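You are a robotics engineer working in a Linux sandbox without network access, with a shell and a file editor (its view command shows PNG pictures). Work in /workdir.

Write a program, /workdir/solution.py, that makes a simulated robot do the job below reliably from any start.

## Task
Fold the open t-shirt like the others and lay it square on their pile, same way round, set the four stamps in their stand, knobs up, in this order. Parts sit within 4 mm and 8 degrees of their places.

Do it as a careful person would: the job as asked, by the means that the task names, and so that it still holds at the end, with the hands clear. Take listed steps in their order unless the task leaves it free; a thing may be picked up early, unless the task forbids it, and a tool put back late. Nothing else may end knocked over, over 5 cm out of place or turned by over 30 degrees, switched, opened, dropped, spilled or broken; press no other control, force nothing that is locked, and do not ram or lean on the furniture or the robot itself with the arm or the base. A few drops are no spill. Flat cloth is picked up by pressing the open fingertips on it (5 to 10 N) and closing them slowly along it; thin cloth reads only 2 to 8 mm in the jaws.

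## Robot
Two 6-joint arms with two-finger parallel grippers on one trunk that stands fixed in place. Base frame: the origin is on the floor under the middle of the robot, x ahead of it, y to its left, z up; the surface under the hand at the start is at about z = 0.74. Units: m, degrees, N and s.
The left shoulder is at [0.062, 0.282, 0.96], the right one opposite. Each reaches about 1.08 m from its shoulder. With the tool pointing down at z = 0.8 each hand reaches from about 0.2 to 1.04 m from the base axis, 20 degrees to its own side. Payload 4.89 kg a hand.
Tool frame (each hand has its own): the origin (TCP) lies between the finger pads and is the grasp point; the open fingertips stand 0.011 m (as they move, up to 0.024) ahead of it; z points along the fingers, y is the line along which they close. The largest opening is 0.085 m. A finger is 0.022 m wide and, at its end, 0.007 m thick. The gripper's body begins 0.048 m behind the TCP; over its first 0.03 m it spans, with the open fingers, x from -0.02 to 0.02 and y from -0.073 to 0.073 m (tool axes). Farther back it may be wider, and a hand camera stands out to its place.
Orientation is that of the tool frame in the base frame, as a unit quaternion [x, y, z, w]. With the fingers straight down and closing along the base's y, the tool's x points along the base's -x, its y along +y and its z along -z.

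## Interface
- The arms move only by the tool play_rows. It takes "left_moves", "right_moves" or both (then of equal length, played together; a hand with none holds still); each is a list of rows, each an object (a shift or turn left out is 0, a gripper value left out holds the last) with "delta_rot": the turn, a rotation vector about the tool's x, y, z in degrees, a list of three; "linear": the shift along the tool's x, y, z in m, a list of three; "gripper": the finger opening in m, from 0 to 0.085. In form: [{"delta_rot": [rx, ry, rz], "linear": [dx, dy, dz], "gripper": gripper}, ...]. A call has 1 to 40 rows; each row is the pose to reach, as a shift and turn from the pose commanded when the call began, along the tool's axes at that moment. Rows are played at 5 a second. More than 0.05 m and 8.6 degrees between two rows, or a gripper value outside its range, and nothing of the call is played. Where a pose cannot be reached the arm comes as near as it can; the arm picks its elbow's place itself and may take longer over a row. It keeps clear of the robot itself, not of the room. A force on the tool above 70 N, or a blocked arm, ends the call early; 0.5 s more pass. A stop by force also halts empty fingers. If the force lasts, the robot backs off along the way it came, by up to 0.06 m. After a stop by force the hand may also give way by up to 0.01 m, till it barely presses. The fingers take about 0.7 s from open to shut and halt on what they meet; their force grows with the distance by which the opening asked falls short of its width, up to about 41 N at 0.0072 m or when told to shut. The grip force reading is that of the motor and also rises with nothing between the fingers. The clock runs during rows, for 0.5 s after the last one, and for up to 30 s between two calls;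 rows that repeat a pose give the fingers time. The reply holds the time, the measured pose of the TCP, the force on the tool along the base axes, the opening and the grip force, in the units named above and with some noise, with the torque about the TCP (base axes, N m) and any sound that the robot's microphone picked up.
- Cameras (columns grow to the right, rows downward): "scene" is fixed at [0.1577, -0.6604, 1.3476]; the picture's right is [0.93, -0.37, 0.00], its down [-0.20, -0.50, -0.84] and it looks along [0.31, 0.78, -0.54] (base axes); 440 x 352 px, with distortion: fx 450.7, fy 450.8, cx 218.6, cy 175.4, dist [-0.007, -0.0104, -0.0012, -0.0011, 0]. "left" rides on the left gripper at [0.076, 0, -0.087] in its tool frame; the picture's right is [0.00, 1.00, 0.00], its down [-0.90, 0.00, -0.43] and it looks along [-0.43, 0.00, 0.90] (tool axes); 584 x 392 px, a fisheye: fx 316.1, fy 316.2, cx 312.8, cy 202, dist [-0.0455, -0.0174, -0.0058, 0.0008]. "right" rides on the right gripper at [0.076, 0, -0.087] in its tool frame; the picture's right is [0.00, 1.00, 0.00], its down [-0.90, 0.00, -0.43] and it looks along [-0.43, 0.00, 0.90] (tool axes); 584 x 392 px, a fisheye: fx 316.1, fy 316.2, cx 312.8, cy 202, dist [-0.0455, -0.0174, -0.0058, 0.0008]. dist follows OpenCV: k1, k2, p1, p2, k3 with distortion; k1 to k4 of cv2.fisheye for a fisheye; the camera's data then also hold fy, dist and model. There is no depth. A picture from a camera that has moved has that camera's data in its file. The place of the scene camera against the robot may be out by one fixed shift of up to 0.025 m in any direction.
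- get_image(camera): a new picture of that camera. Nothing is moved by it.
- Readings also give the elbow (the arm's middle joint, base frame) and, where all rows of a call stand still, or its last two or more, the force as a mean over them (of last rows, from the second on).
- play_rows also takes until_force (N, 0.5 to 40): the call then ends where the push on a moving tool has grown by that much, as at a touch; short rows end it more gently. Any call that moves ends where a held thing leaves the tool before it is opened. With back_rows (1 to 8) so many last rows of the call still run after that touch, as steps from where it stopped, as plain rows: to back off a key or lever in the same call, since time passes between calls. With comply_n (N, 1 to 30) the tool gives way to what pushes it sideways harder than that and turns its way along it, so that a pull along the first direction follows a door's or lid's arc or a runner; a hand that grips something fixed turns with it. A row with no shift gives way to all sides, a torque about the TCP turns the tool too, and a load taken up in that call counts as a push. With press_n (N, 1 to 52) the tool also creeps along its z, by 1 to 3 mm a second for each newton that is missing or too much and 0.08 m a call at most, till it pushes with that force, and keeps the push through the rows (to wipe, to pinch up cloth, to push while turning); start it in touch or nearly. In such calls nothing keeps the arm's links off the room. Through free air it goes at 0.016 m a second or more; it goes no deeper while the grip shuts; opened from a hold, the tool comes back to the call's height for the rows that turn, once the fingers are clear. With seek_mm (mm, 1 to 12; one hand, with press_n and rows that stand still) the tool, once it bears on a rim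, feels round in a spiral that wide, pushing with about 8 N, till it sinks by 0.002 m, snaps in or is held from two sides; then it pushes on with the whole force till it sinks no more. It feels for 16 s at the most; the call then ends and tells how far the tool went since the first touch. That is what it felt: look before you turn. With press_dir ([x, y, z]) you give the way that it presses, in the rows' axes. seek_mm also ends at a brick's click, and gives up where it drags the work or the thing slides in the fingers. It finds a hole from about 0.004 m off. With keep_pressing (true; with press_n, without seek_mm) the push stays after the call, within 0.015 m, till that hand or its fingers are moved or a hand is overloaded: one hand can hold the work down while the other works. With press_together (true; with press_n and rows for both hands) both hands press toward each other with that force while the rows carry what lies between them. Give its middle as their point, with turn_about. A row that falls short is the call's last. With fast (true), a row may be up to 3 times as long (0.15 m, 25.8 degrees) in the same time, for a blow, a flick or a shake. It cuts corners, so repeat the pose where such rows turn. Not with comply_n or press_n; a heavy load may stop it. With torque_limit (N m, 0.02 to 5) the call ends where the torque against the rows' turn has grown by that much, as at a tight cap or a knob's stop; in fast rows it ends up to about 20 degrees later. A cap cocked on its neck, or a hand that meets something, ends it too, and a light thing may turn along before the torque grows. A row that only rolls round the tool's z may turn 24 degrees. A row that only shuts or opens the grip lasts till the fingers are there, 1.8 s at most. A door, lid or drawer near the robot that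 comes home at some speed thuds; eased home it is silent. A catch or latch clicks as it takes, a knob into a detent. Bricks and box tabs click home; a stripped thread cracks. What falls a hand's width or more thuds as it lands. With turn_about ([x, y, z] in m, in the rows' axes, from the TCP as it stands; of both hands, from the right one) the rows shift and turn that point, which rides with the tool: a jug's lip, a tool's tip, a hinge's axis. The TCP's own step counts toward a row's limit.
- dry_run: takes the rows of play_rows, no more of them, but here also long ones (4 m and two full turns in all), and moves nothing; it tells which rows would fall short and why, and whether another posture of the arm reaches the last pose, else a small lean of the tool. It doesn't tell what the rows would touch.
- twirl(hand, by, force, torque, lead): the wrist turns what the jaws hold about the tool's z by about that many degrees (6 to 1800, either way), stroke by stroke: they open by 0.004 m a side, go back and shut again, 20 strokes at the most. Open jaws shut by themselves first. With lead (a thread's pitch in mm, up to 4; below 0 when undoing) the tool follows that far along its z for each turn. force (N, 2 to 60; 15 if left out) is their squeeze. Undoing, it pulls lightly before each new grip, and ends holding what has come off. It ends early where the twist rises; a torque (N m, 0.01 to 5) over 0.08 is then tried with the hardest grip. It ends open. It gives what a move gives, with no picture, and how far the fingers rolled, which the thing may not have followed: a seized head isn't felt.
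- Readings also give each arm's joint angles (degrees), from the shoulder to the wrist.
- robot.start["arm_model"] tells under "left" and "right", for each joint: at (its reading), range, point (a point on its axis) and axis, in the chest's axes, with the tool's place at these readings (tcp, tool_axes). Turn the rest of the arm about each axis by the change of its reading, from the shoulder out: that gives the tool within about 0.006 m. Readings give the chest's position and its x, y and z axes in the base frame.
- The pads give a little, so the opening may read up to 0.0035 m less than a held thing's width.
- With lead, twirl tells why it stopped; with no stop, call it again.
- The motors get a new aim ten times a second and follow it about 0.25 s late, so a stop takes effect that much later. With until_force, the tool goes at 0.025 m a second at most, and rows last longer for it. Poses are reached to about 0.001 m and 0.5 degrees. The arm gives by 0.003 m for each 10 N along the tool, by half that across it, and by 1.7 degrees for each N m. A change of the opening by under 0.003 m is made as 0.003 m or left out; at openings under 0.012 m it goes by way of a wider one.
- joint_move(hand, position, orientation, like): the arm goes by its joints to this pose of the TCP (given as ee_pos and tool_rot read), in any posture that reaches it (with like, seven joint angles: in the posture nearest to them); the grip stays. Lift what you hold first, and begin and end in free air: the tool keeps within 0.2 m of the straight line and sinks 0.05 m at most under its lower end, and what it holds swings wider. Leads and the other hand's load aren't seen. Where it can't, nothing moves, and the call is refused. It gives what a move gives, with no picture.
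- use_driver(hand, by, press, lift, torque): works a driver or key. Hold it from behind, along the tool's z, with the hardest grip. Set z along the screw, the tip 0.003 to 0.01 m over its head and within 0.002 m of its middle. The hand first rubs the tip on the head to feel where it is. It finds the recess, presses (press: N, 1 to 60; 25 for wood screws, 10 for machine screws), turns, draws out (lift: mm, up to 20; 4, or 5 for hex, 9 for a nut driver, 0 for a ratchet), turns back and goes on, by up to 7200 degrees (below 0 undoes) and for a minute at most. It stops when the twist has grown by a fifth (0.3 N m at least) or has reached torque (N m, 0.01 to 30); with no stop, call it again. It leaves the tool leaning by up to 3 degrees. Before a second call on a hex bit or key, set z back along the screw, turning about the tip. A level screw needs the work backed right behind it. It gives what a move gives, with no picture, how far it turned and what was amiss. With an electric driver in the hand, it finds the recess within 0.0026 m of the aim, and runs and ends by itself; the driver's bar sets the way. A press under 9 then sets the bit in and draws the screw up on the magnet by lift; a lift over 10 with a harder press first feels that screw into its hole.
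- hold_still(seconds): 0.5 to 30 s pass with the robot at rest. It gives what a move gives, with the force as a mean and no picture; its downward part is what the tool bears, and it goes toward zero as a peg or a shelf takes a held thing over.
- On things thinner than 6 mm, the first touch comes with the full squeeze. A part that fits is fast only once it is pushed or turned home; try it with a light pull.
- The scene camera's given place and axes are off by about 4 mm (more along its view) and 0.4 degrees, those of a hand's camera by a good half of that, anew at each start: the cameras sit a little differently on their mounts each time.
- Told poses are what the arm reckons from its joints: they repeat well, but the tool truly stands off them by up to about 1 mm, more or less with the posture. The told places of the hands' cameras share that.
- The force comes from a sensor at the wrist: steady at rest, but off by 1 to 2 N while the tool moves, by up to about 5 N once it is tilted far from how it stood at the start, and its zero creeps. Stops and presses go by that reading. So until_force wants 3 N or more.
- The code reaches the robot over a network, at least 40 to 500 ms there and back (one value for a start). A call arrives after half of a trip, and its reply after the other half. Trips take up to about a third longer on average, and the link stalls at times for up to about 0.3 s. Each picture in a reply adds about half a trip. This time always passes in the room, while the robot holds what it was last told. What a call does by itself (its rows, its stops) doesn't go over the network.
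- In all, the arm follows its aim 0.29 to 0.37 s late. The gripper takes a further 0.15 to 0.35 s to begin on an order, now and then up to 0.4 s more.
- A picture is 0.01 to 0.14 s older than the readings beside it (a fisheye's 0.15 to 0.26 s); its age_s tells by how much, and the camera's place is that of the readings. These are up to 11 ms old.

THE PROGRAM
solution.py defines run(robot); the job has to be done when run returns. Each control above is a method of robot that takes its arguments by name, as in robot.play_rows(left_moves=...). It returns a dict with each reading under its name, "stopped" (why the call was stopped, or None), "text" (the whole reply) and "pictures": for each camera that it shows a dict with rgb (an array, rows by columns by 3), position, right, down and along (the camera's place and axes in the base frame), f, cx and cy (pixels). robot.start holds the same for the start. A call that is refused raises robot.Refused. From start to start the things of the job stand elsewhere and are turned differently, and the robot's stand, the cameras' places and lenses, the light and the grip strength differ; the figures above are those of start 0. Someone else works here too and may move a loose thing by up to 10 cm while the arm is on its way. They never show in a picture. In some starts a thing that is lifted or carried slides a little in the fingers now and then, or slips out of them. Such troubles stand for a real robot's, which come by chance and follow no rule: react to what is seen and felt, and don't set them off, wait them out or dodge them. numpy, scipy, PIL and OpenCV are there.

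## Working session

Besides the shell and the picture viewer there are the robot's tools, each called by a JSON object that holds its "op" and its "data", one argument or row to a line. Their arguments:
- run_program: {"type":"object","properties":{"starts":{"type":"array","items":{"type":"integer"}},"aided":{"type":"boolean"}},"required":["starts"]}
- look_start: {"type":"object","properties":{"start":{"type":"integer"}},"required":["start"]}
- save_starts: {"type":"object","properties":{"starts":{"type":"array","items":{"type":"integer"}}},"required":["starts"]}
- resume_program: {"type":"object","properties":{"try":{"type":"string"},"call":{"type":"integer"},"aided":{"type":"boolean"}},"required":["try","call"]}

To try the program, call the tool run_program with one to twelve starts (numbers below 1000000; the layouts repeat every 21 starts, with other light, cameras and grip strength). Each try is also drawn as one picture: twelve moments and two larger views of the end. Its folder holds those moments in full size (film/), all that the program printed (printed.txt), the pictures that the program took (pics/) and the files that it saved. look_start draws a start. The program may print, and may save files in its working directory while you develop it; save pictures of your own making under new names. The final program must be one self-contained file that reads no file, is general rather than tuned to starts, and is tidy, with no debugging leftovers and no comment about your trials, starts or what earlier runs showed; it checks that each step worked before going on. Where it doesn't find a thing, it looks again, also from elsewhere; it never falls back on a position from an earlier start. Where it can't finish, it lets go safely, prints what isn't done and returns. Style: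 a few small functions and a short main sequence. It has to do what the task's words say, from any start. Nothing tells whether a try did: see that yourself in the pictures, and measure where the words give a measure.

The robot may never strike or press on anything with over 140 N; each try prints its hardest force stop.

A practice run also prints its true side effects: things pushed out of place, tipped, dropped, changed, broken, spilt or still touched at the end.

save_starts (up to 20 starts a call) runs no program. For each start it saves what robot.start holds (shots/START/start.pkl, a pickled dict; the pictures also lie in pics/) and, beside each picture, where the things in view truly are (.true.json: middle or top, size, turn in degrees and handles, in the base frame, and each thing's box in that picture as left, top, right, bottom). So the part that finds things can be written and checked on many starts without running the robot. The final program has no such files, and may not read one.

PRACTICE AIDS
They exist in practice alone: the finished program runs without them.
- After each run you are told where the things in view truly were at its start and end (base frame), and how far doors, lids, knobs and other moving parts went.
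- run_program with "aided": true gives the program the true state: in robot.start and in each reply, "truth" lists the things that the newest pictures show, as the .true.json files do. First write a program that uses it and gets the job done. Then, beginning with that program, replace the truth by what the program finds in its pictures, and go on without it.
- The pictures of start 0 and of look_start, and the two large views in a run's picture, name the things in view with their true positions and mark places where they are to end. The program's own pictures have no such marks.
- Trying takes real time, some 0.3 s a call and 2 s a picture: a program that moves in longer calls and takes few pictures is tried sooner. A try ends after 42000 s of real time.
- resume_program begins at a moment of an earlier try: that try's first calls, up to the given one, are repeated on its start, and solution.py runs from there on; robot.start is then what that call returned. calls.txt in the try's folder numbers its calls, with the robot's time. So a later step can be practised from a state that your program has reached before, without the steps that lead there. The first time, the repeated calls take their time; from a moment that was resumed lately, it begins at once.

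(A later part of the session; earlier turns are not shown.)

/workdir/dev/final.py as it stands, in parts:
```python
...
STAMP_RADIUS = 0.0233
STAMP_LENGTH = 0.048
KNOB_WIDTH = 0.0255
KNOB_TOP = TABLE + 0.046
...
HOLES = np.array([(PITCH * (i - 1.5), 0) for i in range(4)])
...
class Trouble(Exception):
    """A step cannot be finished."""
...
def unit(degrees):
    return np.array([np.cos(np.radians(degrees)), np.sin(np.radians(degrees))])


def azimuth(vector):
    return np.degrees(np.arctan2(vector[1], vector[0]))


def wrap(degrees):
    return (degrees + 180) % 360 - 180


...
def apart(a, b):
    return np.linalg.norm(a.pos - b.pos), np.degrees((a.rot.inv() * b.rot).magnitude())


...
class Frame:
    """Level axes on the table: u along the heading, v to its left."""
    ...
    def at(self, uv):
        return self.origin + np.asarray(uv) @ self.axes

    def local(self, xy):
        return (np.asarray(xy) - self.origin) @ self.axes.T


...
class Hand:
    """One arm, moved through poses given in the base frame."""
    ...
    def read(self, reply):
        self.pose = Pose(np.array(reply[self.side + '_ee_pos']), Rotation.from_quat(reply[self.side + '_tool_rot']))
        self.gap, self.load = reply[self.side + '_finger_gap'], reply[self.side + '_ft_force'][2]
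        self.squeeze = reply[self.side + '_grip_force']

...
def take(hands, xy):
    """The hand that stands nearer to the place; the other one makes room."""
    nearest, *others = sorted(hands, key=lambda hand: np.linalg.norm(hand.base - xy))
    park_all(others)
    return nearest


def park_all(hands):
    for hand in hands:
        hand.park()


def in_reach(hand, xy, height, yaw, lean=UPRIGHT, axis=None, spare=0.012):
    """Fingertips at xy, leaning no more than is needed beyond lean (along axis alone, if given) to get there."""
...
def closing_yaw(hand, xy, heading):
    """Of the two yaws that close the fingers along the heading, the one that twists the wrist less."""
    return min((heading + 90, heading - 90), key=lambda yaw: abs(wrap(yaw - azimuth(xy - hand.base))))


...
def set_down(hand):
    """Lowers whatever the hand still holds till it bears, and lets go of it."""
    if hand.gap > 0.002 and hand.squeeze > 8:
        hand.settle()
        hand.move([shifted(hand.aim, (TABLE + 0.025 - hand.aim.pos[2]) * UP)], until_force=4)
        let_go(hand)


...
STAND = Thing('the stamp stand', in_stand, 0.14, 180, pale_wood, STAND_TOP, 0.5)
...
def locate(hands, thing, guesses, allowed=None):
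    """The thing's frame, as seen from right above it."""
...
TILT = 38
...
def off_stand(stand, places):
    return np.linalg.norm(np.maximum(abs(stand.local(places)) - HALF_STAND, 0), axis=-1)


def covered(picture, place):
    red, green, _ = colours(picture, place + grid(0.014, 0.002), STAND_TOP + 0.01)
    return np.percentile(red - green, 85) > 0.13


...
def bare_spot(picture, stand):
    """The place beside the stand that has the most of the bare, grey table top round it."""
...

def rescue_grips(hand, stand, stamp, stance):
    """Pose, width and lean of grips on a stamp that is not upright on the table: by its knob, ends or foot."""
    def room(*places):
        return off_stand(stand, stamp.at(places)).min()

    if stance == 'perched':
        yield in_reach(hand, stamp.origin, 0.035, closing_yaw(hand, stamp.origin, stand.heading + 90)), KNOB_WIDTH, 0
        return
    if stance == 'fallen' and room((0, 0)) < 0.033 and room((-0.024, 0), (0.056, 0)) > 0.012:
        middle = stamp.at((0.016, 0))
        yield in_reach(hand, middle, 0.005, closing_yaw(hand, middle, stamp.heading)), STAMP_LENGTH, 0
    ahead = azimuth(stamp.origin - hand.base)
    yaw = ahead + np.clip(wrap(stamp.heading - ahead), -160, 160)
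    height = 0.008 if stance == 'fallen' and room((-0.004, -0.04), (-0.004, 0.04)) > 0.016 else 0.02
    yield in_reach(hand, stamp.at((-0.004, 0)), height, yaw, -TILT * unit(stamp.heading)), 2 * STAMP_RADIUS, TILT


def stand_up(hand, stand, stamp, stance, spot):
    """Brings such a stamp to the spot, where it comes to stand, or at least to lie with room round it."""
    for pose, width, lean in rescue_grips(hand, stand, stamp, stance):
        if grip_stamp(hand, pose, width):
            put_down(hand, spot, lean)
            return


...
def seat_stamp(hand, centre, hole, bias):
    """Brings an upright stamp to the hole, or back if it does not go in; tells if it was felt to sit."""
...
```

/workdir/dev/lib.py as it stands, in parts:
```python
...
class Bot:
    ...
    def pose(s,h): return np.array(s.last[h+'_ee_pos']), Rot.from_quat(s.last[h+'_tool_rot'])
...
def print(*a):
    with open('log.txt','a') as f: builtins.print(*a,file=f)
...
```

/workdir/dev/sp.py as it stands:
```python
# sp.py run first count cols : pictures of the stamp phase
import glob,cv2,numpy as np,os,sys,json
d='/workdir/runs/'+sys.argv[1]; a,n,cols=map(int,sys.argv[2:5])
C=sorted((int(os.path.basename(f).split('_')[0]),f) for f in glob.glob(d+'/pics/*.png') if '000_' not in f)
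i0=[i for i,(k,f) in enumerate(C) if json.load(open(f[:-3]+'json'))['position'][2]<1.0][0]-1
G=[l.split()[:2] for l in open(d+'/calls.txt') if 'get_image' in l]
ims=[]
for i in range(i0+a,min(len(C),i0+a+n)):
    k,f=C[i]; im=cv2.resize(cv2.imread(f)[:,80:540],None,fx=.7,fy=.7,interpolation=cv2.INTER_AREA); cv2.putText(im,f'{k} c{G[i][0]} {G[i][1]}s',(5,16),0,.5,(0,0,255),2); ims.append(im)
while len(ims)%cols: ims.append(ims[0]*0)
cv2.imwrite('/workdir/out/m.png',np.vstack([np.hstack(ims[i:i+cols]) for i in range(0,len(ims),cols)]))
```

```bash
cd /workdir; sed -n 205,256p dev/final.py; cat dev/h2.py; cat dev/r2.py; cat runs/052_start13/printed.txt | head -60
```

```text
        hand.park()


def in_reach(hand, xy, height, yaw, lean=UPRIGHT, axis=None, spare=0.012):
    """Fingertips at xy, leaning no more than is needed beyond lean (along axis alone, if given) to get there."""
    out = unit(azimuth(xy - hand.base)) * np.sign(np.linalg.norm(xy - hand.base) - EASY_REACH)
    swing = out if axis is None else axis * np.sign(axis @ out)
    for extra in range(0, 70, 5):
        for share in (1, 0.5) if axis is None and extra > 10 else (1,):
            tilt = lean * share + extra * swing
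            pose = tips_at(xy, height, orient(yaw, tilt))
            if np.linalg.norm(tilt) < 62 and hand.reaches(pose, spare):
                return pose
    raise Trouble(f'{xy.round(2)} is out of reach')


def closing_yaw(hand, xy, heading):
    """Of the two yaws that close the fingers along the heading, the one that twists the wrist less."""
    return min((heading + 90, heading - 90), key=lambda yaw: abs(wrap(yaw - azimuth(xy - hand.base))))


def holds(hand):
    return 0.002 < hand.gap < 0.028


def let_go(hand):
    hand.move([shifted(hand.aim, 0, min(OPEN, hand.gap + 0.03))])
    hand.move([shifted(hand.aim, 0.05 * UP)])


def set_down(hand):
    """Lowers whatever the hand still holds till it bears, and lets go of it."""
    if hand.gap > 0.002 and hand.squeeze > 8:
        hand.settle()
        hand.move([shifted(hand.aim, (TABLE + 0.025 - hand.aim.pos[2]) * UP)], until_force=4)
        let_go(hand)


# ---------------------------------------------------------------- seeing

def balanced(picture):
    """Adds the picture's log colours, taken against those of the grey table top."""
    logs = np.log(cv2.GaussianBlur(picture['rgb'].astype(np.float32), (0, 0), 0.8) + 6)
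    red, green, blue = logs.transpose(2, 0, 1)
    grey = (abs(red - green) < 0.15) & (abs(blue - green + 0.07) < 0.2) & (green > 4.6) & (green < 5.5)
    return {**picture, 'logs': logs - (np.median(logs[grey], axis=0) if grey.any() else 5.2)}


def colours(picture, points, z):
    """Log red, green and blue at these points of a level plane; nan where the camera can't see."""
    rays = np.dstack([points, np.full(points.shape[:2], z)]) - picture['position']
    x, y, depth = (rays @ picture[axis] for axis in ('right', 'down', 'along'))


# ---- dev harness: stamps only; some stamps are let fall on the way
_pinpoint, _next = pinpoint, next_stamp
STATE = {'n': 0, 'stand': None, 'rng': None}
def pinpoint(hand, thing, xy, bias, *a):
    if thing is HOLE and holds(hand):
        STATE['n'] += 1
        if STATE['n'] in (2, 4):
            rng, stand = STATE['rng'], STATE['stand']
            spot = xy + np.array([rng.uniform(-.02, .02), rng.choice([-1, 1]) * rng.uniform(.033, .043)]) @ stand.axes
            hand.travel(in_reach(hand, spot, 0.07, azimuth(spot - hand.base)), clear=0.11)
            hand.move([shifted(hand.aim, 0, 0.04)] * 3)
            hand.move([shifted(hand.aim, 0.03 * UP, 0)] * 2)
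            print('DROP at', stand.local(spot).round(3))
            raise Trouble('dropped')
    return _pinpoint(hand, thing, xy, bias, *a)

def next_stamp(hand, stand, taken, bias):
    STATE['stand'] = stand
    n = len(taken)
    stamp, stance = _next(hand, stand, taken, bias)
    r = hand.robot.get_image(camera=hand.side)
    ts = [t for t in r.get('truth') or [] if t['name'] == 'round stamp']
    t = min(ts, key=lambda t: np.linalg.norm(np.array(t['centre'][:2]) - stamp.origin)) if ts else None
    print('seated', n, stance, stand.local(stamp.origin).round(3), round(wrap(stamp.heading - azimuth(stamp.origin - hand.base))),
          t and ('true tilt', t['tilt'], t['centre'][2], ((stamp.origin - t['centre'][:2]) * 1e3).round().tolist()), 'skipped', len(taken) - n)
    return stamp, stance

_grip, _read = grip_stamp, Hand.read
def grip_stamp(hand, pose, width):
    ok = _grip(hand, pose, width)
    if not ok or width > .03: print('   grip', ok, STATE.get('shut'), 'lean', np.round(np.degrees(np.arcsin(pose.rot.apply([0, 0, 1])[:2]))), 'sq', hand.squeeze)
    return ok

def read(self, reply):
    _read(self, reply); self.reply = reply
    if self.squeeze > 20: STATE['shut'] = (self.gap, self.squeeze)
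Hand.read = read
_play = Hand.play
def play(self, poses, **o):
    ok = _play(self, poses, **o)
    if not ok and 'until_force' not in o: print('   NOT ARRIVED', np.round(apart(self.pose, poses[-1]), 3), self.reply['stopped'], self.reply[self.side + '_joint angles'], self.reply['text'][:160].replace('\n', ' '))
    return ok
Hand.play = play

_set = set_down
def set_down(hand):
    if hand.gap > .03: print('   set down lean', np.round(np.degrees(np.arcsin(hand.pose.rot.apply([0, 0, 1])[:2]))), 'yaw', round(yaw_of(hand.pose)), hand.gap)
    _set(hand)

def run(robot):
    hands = [Hand(robot, 'left'), Hand(robot, 'right')]
    STATE['rng'] = np.random.default_rng(int(robot.start['pictures']['left']['rgb'].sum()))
    try:
        set_stamps(hands)
    except Trouble as e:
        print('NOT DONE', e)
    park_all(hands)


def glimpse(robot, thing):
    return np.array([0.685, -0.25])

def run(robot):
    robot.start.setdefault('arm_model', {'left': {'point': [[0.06, 0.42, 0]]}, 'right': {'point': [[0.06, -0.42, 0]]}})
    hands = [Hand(robot, 'left'), Hand(robot, 'right')]
    try:
        set_stamps(hands)
    except Trouble as e:
        print('NOT DONE', e)
    park_all(hands)
seated 0 upright [ 0.005 -0.255] -11 ('true tilt', 0, 0.763, [0.0, 0.0]) skipped 0
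seated 1 upright [ 0.073 -0.181] -17 ('true tilt', 0, 0.763, [1.0, 1.0]) skipped 0
DROP at [-0.019 -0.036]
seated 1 upright [-0.024 -0.056] -12 ('true tilt', 0, 0.763, [0.0, 0.0]) skipped 0
seated 2 upright [ 0.022 -0.091] -15 ('true tilt', 0, 0.763, [1.0, 0.0]) skipped 0
DROP at [0.016 0.036]
seated 2 upright [-0.041 -0.181] -9 ('true tilt', 0, 0.763, [0.0, -0.0]) skipped 0
seated 3 fallen [0.01  0.077] 162 ('true tilt', 101, 0.761, [15.0, -6.0]) skipped 0
   grip True (0.0465, 39.6) lean [38. -0.] sq 39.6
   NOT ARRIVED [  0.281 142.068] stopped in row 7 (right hand): the held thing left the tool; the commanded pose is now the measured one [8.0, 18.4, 0.0, 127.2, 172.1, 99.4, -146.7] t: 168.5 left_ee_pos: [0.44, 0.546, 1.0401] left_tool_rot: [0.0, 1.0, 0.0, 0.0] left_ft_force: [0.3, 0.3, -0.3] left_moment: [-0.05, 0.03, 0.0] left_finger_gap:
seated 3 fallen [-0.045  0.088] -141 ('true tilt', 111, 0.759, [7.0, 5.0]) skipped 0
   grip False (0.0465, 39.6) lean [22. 29.] sq 0.0
seated 3 fallen [-0.043  0.091] -145 ('true tilt', 111, 0.759, [4.0, 7.0]) skipped 0
   grip False (0.0465, 39.6) lean [24. 27.] sq 0.0
seated 3 fallen [-0.046  0.086] -141 ('true tilt', 111, 0.759, [9.0, 5.0]) skipped 0
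   grip False (0.0465, 39.6) lean [22. 29.] sq 0.1
seated 3 fallen [-0.044  0.088] -141 ('true tilt', 111, 0.759, [6.0, 6.0]) skipped 0
   grip False (0.0465, 39.6) lean [22. 29.] sq 0.1
seated 3 fallen [-0.044  0.088] -141 ('true tilt', 111, 0.759, [6.0, 6.0]) skipped 0
   grip False (0.0465, 39.6) lean [22. 29.] sq 0.1
seated 3 fallen [-0.043  0.09 ] -141 ('true tilt', 111, 0.759, [4.0, 7.0]) skipped 0
   grip False (0.0465, 39.6) lean [22. 29.] sq 0.1
seated 3 fallen [-0.044  0.088] -141 ('true tilt', 111, 0.759, [6.0, 6.0]) skipped 0
   grip False (0.0465, 39.6) lean [22. 29.] sq 0.0
seated 3 fallen [-0.044  0.088] -141 ('true tilt', 111, 0.759, [6.0, 6.0]) skipped 0
   grip False (0.0465, 39.6) lean [22. 29.] sq 0.0
seated 3 fallen [-0.043  0.089] -141 ('true tilt', 111, 0.759, [4.0, 7.0]) skipped 0
   grip False (0.0465, 39.6) lean [22. 29.] sq 0.1
seated 3 fallen [-0.044  0.088] -141 ('true tilt', 111, 0.759, [5.0, 6.0]) skipped 0
   grip False (0.0465, 39.6) lean [22. 29.] sq 0.1
seated 3 fallen [-0.043  0.089] -141 ('true tilt', 111, 0.759, [5.0, 7.0]) skipped 0
   grip False (0.0465, 39.6) lean [22. 29.] sq 0.1
seated 3 fallen [-0.044  0.088] -141 ('true tilt', 111, 0.759, [6.0, 6.0]) skipped 0
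   grip False (0.0465, 39.6) lean [22. 29.] sq 0.0
seated 3 fallen [-0.044  0.088] -141 ('true tilt', 111, 0.759, [6.0, 6.0]) skipped 0
   grip False (0.0465, 39.6) lean [22. 29.] sq 0.1
seated 3 fallen [-0.043  0.089] -141 ('true tilt', 111, 0.759, [5.0, 7.0]) skipped 0
   grip False (0.0465, 39.6) lean [22. 29.] sq 0.0
NOT DONE the stand is not full
```

```bash
cd /workdir; ls runs/052_start13/pics | wc -l; python3 dev/sp.py 052_start13 0 20 5; grep -n get_image runs/052_start13/calls.txt | head -40
```

```text
138
5:5 7.8 s get_image
9:9 12.6 s get_image
13:13 18.8 s get_image
17:17 23.4 s get_image
24:24 29.0 s get_image
25:25 29.2 s get_image
34:34 42.0 s get_image
44:44 54.2 s get_image
49:49 58.9 s get_image
50:50 59.1 s get_image
63:63 75.8 s get_image
67:67 79.8 s get_image
68:68 80.1 s get_image
77:77 90.6 s get_image
87:87 102.8 s get_image
91:91 106.8 s get_image
92:92 107.1 s get_image
105:105 123.5 s get_image
109:109 127.8 s get_image
110:110 128.1 s get_image
119:119 138.8 s get_image
129:129 151.0 s get_image
133:133 154.7 s get_image
134:134 155.2 s get_image
145:145 174.6 s get_image
149:149 178.4 s get_image
150:150 178.7 s get_image
160:160 196.0 s get_image
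164:164 199.7 s get_image
165:165 200.1 s get_image
175:175 217.3 s get_image
179:179 221.1 s get_image
180:180 221.4 s get_image
190:190 238.7 s get_image
194:194 242.4 s get_image
195:195 242.7 s get_image
205:205 259.9 s get_image
209:209 263.7 s get_image
210:210 264.1 s get_image
220:220 281.4 s get_image
```

```bash
cd /workdir; python3 dev/sp.py 052_start13 19 8 4; sed -n 130,175p runs/052_start13/calls.txt | cut -c1-200
```

```text
130 151.4 s dry_run
131 153.6 s play_rows
132 154.6 s play_rows
133 154.7 s get_image
134 155.2 s get_image
135 155.4 s dry_run
136 160.6 s play_rows
137 161.6 s play_rows
138 164.0 s play_rows
139 166.2 s play_rows
140 166.4 s dry_run
141 168.5 s play_rows
142 168.7 s dry_run
143 173.5 s play_rows
144 174.5 s play_rows
145 174.6 s get_image
146 175.1 s dry_run
147 177.2 s play_rows
148 178.2 s play_rows
149 178.4 s get_image
150 178.7 s get_image
151 178.9 s dry_run
152 183.7 s play_rows
153 184.7 s play_rows
154 187.0 s play_rows
155 188.7 s play_rows
156 189.9 s play_rows
157 190.0 s dry_run
158 194.8 s play_rows
159 195.8 s play_rows
160 196.0 s get_image
161 196.4 s dry_run
162 198.6 s play_rows
163 199.6 s play_rows
164 199.7 s get_image
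165 200.1 s get_image
166 200.3 s dry_run
167 205.1 s play_rows
168 206.1 s play_rows
169 208.4 s play_rows
170 210.0 s play_rows
171 211.2 s play_rows
172 211.4 s dry_run
173 216.2 s play_rows
174 217.2 s play_rows
175 217.3 s get_image
```

View /workdir/out/m.png

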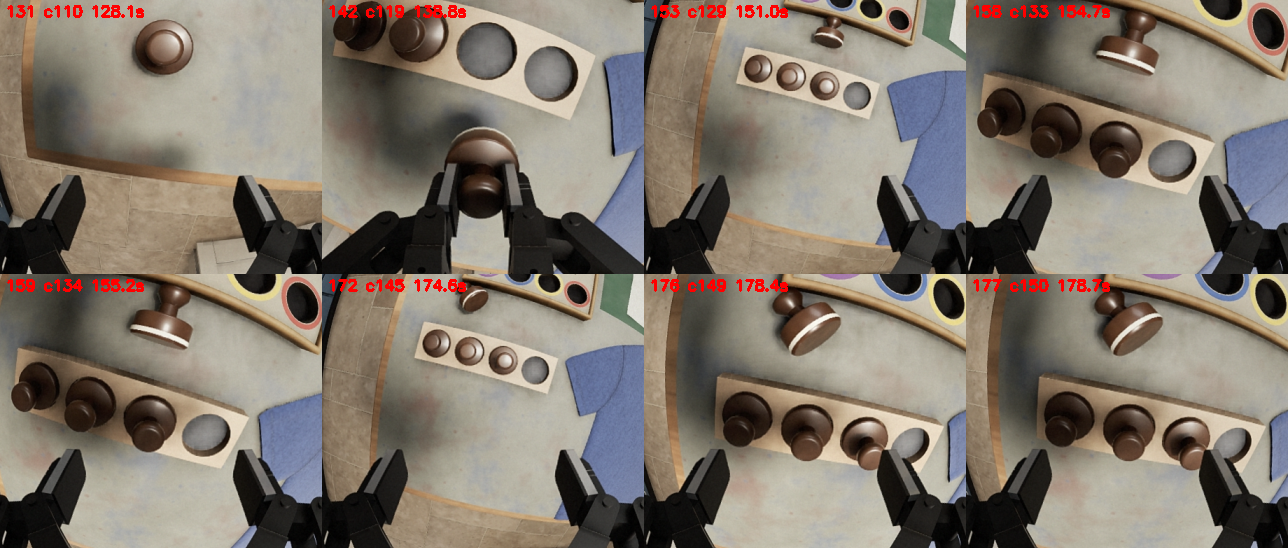

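```bash
cd /workdir; cp dev/final.py dev/final_052.py; python3 - <<'E'
import re
s=open('dev/final.py').read()
a=s.index('def rescue_grips'); b=s.index('def stand_up')
new='''def rescue_grips(hand, stand, stamp, stance):
    """Pose, width and lean of grips on a stamp that is not upright on the table: by its knob, or by its foot,
    across it where the fingers have room, else by its faces."""
    if stance == 'perched':
        yield in_reach(hand, stamp.origin, 0.035, closing_yaw(hand, stamp.origin, stand.heading + 90)), KNOB_WIDTH, 0
    fingers = stamp.at([(-0.004, -0.04), (-0.004, 0.04), (-0.01, 0)])
    if stance == 'upturned' or stance == 'fallen' and off_stand(stand, fingers).min() > 0.02:
        ahead = azimuth(stamp.origin - hand.base)
        yaw, height = ahead + np.clip(wrap(stamp.heading - ahead), -160, 160), 0.008 if stance == 'fallen' else 0.02
        yield in_reach(hand, stamp.at((-0.004, 0)), height, yaw, -TILT * unit(stamp.heading)), 2 * STAMP_RADIUS, TILT
    if stance == 'fallen':
        foot = stamp.at((0.003, 0))
        yield in_reach(hand, foot, 0.03, closing_yaw(hand, foot, stamp.heading)), FOOT_THICKNESS, 0


'''
s=s[:a]+new+s[b:]
s=s.replace('STAMP_LENGTH = 0.048\n','FOOT_THICKNESS = 0.018\n')
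open('dev/final.py','w').write(s)
E
cat dev/h4.py; cat dev/p1.py; cat dev/final.py dev/p1.py dev/r2.py > solution.py
```

```text
# ---- dev harness: stamps only; stamps 2, 3 and 4 are first laid on their side against the stand
_seat, _stand, _next, _grip, _read = seat_stamp, stand_up, next_stamp, grip_stamp, Hand.read
STATE = {'n': 0, 'place': False, 'done': set(), 'quiet': False}

def read(self, reply):
    _read(self, reply); self.reply = reply
    if self.squeeze > 15: STATE['shut'] = (self.gap, self.squeeze)
Hand.read = read

def grip_stamp(hand, pose, width):
    STATE['shut'] = None
    ok = _grip(hand, pose, width)
    if not ok or width > .03:
        print('   grip', ok, STATE.get('shut'), 'w', width, 'z', round(pose.pos[2], 3), 'lean', np.round(np.degrees(np.arcsin(pose.rot.apply([0, 0, 1])[:2]))))
    return ok

def seat_stamp(hand, centre, hole, bias):
    k = STATE['seated']
    if k > 0 and k not in STATE['done']:
        STATE['done'].add(k)
        heading = azimuth(centre - hand.base) + 90
        pose = in_reach(hand, centre - 0.004 * unit(heading), 0.002, heading, -46 * unit(heading))
        if _grip(hand, pose, 2 * STAMP_RADIUS):
            hand.travel(in_reach(hand, centre, 0.06, heading, 46 * unit(heading)), clear=0.13)
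            set_down(hand)
            STATE['place'] = True
        return False
    return _seat(hand, centre, hole, bias)

def stand_up(hand, stand, stamp, stance, spot):
    if STATE['place'] and stance == 'fallen':
        STATE['place'] = False
        rng = STATE['rng']
        yaw = closing_yaw(hand, stamp.origin, stamp.heading + 90)
        if not _grip(hand, in_reach(hand, stamp.at((0.002, 0)), 0.019, yaw), 2 * STAMP_RADIUS):
            print('   harness grip failed'); return
        angle = rng.choice([0, 10, -10, 25, -25, 45, -45, 65, -65, 90, -90]); flip = rng.choice([0, 180]); side = rng.choice([-1, 1])
        heading = stand.heading + angle + flip
        toward = -side * np.sin(np.radians(angle + flip)); c = abs(np.cos(np.radians(angle)))
        d = max(0.0233 * c + 0.012 * abs(toward), 0.013 * c + 0.038 * toward) + 0.002
        to = stand.at((rng.uniform(-.1, .1), side * (0.032 + d)))
        ahead = azimuth(to - hand.base); y2 = yaw + heading - stamp.heading
        if abs(wrap(y2 - ahead)) > 150: y2 = ahead + np.clip(wrap(y2 - ahead), -150, 150)
        hand.travel(in_reach(hand, to, 0.06, y2), clear=0.13)
        hand.settle()
        hand.move([shifted(hand.aim, -0.04 * UP)], until_force=4)
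        hand.move([shifted(hand.aim, 0, 0.054)] * 3)
        hand.move([shifted(hand.aim, 0.05 * UP)])
        print('PLACED', stand.local(to).round(3), 'angle', angle + flip)
        return
    return _stand(hand, stand, stamp, stance, spot)

def next_stamp(hand, stand, taken, bias):
    STATE['seated'] = len(taken)
    stamp, stance = _next(hand, stand, taken, bias)
    r = hand.robot.get_image(camera=hand.side)
    ts = [t for t in r.get('truth') or [] if t['name'] == 'round stamp']
    t = min(ts, key=lambda t: np.linalg.norm(np.array(t['centre'][:2]) - stamp.origin)) if ts else None
    print('seated', len(taken), stance, stand.local(stamp.origin).round(3), round(wrap(stamp.heading - stand.heading)),
          t and ('tilt', t['tilt'], (stamp.local(t['centre'][:2]) * 1e3).round().tolist()), 'stand', stand.origin.round(3))
    return stamp, stance

TRIES = 8
def run(robot):
    hands = [Hand(robot, 'left'), Hand(robot, 'right')]
    STATE['rng'] = np.random.default_rng(int(robot.start['pictures']['left']['rgb'].sum()))
    try:
        set_stamps(hands)
    except Trouble as e:
        print('NOT DONE', e)
    park_all(hands)


# ---- dev: prints only
_grip, _next, _smooth = grip_stamp, next_stamp, smooth_sleeve
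def grip_stamp(hand, pose, width):
    ok = _grip(hand, pose, width)
    if not ok or width > .03: print('   grip', ok, width, round(pose.pos[2], 3))
    return ok
def next_stamp(hand, stand, taken, bias):
    stamp, stance = _next(hand, stand, taken, bias)
    print(len(taken), stance, stand.local(stamp.origin).round(3), round(wrap(stamp.heading - stand.heading)))
    return stamp, stance
def smooth_sleeve(hand, *a):
    print('rebite', hand.gap); _smooth(hand, *a)
```

```bash
cd /workdir; cat > dev/p2.py <<'E'


# ---- dev: prints only
_grip, _next, _read, _play = grip_stamp, next_stamp, Hand.read, Hand.play
STATE = {}
def read(self, reply):
    _read(self, reply); self.reply = reply
    if self.squeeze > 15: STATE['shut'] = (self.gap, self.squeeze)
Hand.read = read
def play(self, poses, **o):
    ok = _play(self, poses, **o)
    if not ok: print('      stop', 'until_force' in o, np.round(apart(self.pose, poses[-1]), 3), str(self.reply['stopped'])[:70], self.reply[self.side + '_joint angles'])
    return ok
Hand.play = play
def grip_stamp(hand, pose, width):
    STATE['shut'] = None
    ok = _grip(hand, pose, width)
    print('   grip', ok, STATE['shut'], width, round(pose.pos[2], 3))
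    return ok
def next_stamp(hand, stand, taken, bias):
    stamp, stance = _next(hand, stand, taken, bias)
    print(len(taken), stance, stand.local(stamp.origin).round(3), round(wrap(stamp.heading - azimuth(stamp.origin - hand.base))))
    return stamp, stance
E
cat > dev/r3.py <<'E'


def glimpse(robot, thing):
    return np.array([0.685, -0.25])

def set_stamps(hands):
    stand = locate(hands, STAND, [glimpse(hands[0].robot, STAND)])
    hand = take(hands, stand.origin)
    bias = np.zeros(2)
    seated = np.array([covered(hand.view, hole) for hole in stand.at(HOLES)])
    print(seated)
    for _ in range(5):
        found = locate([hand], STAND, [stand.origin])
        stand = Frame(found.origin, stand.heading + wrap(2 * (found.heading - stand.heading)) / 2)
        holes, overview = stand.at(HOLES), hand.view
        seated &= [covered(overview, hole) for hole in holes]
        if seated.all():
            return
        stamp, stance = next_stamp(hand, stand, holes[seated], bias)
        try:
            if stance == 'upright':
                seated[seated.argmin()] = seat_stamp(hand, stamp.origin, holes[seated.argmin()], bias)
            else:
                stand_up(hand, stand, stamp, stance, bare_spot(overview, stand))
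        except Trouble:
            set_down(hand)
    raise Trouble('the stand is not full')

def run(robot):
    robot.start.setdefault('arm_model', {'left': {'point': [[0.06, 0.42, 0]]}, 'right': {'point': [[0.06, -0.42, 0]]}})
    hands = [Hand(robot, 'left'), Hand(robot, 'right')]
    try:
        set_stamps(hands)
    except Trouble as e:
        print('NOT DONE', e)
    park_all(hands)
E
cat dev/final.py dev/p2.py dev/r3.py > solution.py; python3 -c "import solution"
```

```text
(no output)
```

{"op": "resume_program", "data": {
  "try": "052_start13",
  "call": 145,
  "aided": true
}}

```text
start 13: the program ran to its end; ended at 320 s after 119 calls; force stops 0; side effects: none; picture: runs/053_start13/film.png
truly, at the start (base frame, m): blue t-shirt middle [0.744, 0.15, 0.742], its own corners (two of the hem, then the upper outer ends) [[0.966, 0.328, 0.742], [0.984, -0.004, 0.742], [0.642, -0.108, 0.743], [0.616, 0.396, 0.743]], the middle of its top edge [0.541, 0.139, 0.742], 100% lying open; round stamp middle [0.939, -0.249, 0.763], turned 4.0 degrees; round stamp middle [0.769, -0.235, 0.763], turned -69.0 degrees; round stamp middle [0.865, -0.181, 0.763], turned -38.0 degrees; round stamp middle [0.864, -0.294, 0.763], turned -116.0 degrees; kit case middle [0.395, -0.21, 0.757], turned -90.0 degrees; stamp stand middle [0.685, -0.25, 0.749], turned 90.0 degrees; napkin middle [0.37, 0.16, 0.741], its own corners [[0.206, 0.027, 0.741], [0.502, -0.003, 0.742], [0.528, 0.292, 0.741], [0.242, 0.322, 0.741]], 99% lying open; hexagonal resist block middle [0.5, 0.445, 0.758], turned -73.0 degrees; blue indigo pot middle [0.425, 0.445, 0.766], turned -90.0 degrees
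truly, at the end (base frame, m): blue t-shirt middle [0.744, 0.15, 0.742], its own corners (two of the hem, then the upper outer ends) [[0.966, 0.328, 0.742], [0.984, -0.004, 0.742], [0.642, -0.108, 0.743], [0.616, 0.396, 0.743]], the middle of its top edge [0.541, 0.139, 0.742], 100% lying open; round stamp middle [0.683, -0.335, 0.769], turned 1.0 degrees; round stamp middle [0.685, -0.168, 0.769], turned 149.0 degrees; round stamp middle [0.684, -0.28, 0.769], turned -56.0 degrees; round stamp middle [0.684, -0.223, 0.769], turned -107.0 degrees; red madder pot middle [0.387, 0.525, 0.766], turned -90.0 degrees; square resist block middle [0.462, 0.525, 0.758], turned -73.0 degrees; blue indigo pot middle [0.425, 0.445, 0.766], turned -90.0 degrees; purple logwood pot middle [0.312, 0.525, 0.766], turned -90.0 degrees; hexagonal resist block middle [0.5, 0.445, 0.758], turned -73.0 degrees; triangular resist block middle [0.356, 0.447, 0.758], turned -73.0 degrees; yellow weld pot middle [0.275, 0.445, 0.766], turned -90.0 degrees; folded blue t-shirt middle [0.707, 0.592, 0.771], turned 105.0 degrees; folded blue t-shirt middle [0.708, 0.583, 0.75], turned 102.0 degrees; kit case middle [0.392, -0.21, 0.757], turned -91.0 degrees
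[ True  True  True False]
3 fallen [-0.046  0.085] -141
   grip True (0.0201, 39.8) 0.018 0.793
      stop True [0.029 0.   ] stopped in row 2 (right hand): the force on the tool changed by as muc [5.6, 60.1, 0.0, 50.2, 110.4, 89.7, -8.8]
3 fallen [ 0.041 -0.196] -94
   grip True (0.0459, 39.4) 0.0466 0.773
      stop True [0.012 0.   ] stopped in row 2 (right hand): the force on the tool changed by as muc [-2.4, 46.5, 0.0, 105.4, 189.3, 82.1, -10.2]
3 upright [-0.039 -0.092] -10
   grip True (0.0257, 39.7) 0.0255 0.786
      stop True [0.015 0.157] stopped in row 1 (right hand): the force on the tool changed by as muc [10.4, 37.4, 0.0, 92.8, 130.6, 90.0, -11.4]
      stop True [0.015 0.374] stopped in row 1 (right hand): the force on the tool changed by as muc [10.3, 37.5, 0.0, 92.6, 130.5, 90.0, -11.9]
      stop True [0.014 0.157] stopped in row 1 (right hand): the force on the tool changed by as muc [10.5, 37.6, 0.0, 92.5, 130.5, 90.1, -11.2]
      stop True [0.014 0.106] stopped in row 1 (right hand): the force on the tool changed by as muc [10.5, 37.5, 0.0, 92.7, 130.6, 90.0, -11.3]
      stop True [0.014 0.106] stopped in row 1 (right hand): the force on the tool changed by as muc [10.5, 37.4, 0.0, 93.0, 130.7, 90.0, -11.3]
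      stop True [0.014 0.157] stopped in row 1 (right hand): the force on the tool changed by as muc [10.3, 37.3, 0.0, 93.0, 130.8, 90.0, -11.5]
      stop True [0.014 0.374] stopped in row 1 (right hand): the force on the tool changed by as muc [10.3, 37.5, 0.0, 92.7, 130.6, 90.0, -12.0]
      stop True [0.014 0.435] stopped in row 1 (right hand): the force on the tool changed by as muc [10.2, 37.7, 0.0, 92.2, 130.4, 89.5, -11.6]
      stop True [0.013 0.157] stopped in row 1 (right hand): the force on the tool changed by as muc [10.5, 37.8, 0.0, 92.3, 130.5, 90.0, -11.3]
      stop True [0.013 0.155] stopped in row 1 (right hand): the force on the tool changed by as muc [10.6, 37.8, 0.0, 92.2, 130.3, 90.1, -11.2]
      stop True [0.012 0.374] stopped in row 1 (right hand): the force on the tool changed by as muc [10.7, 37.8, 0.0, 92.5, 130.6, 90.0, -11.6]
      stop True [0.012 0.106] stopped in row 1 (right hand): the force on the tool changed by as muc [10.7, 37.6, 0.0, 92.9, 130.8, 90.0, -11.1]
      stop True [0.004 0.17 ] stopped in row 1 (right hand): the force on the tool changed by as muc [10.7, 38.2, 0.0, 93.3, 131.9, 90.0, -11.1]
```

```bash
cd /workdir; sed -i 's/^FOOT_THICKNESS = 0.018/FOOT_THICKNESS = 0.02/' dev/final.py; sed -i 's/if not ok or width > .03:/if not ok or width != KNOB_WIDTH:/' dev/h4.py dev/h2.py; cat dev/final.py dev/h4.py > solution.py
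```

```text
(no output)
```

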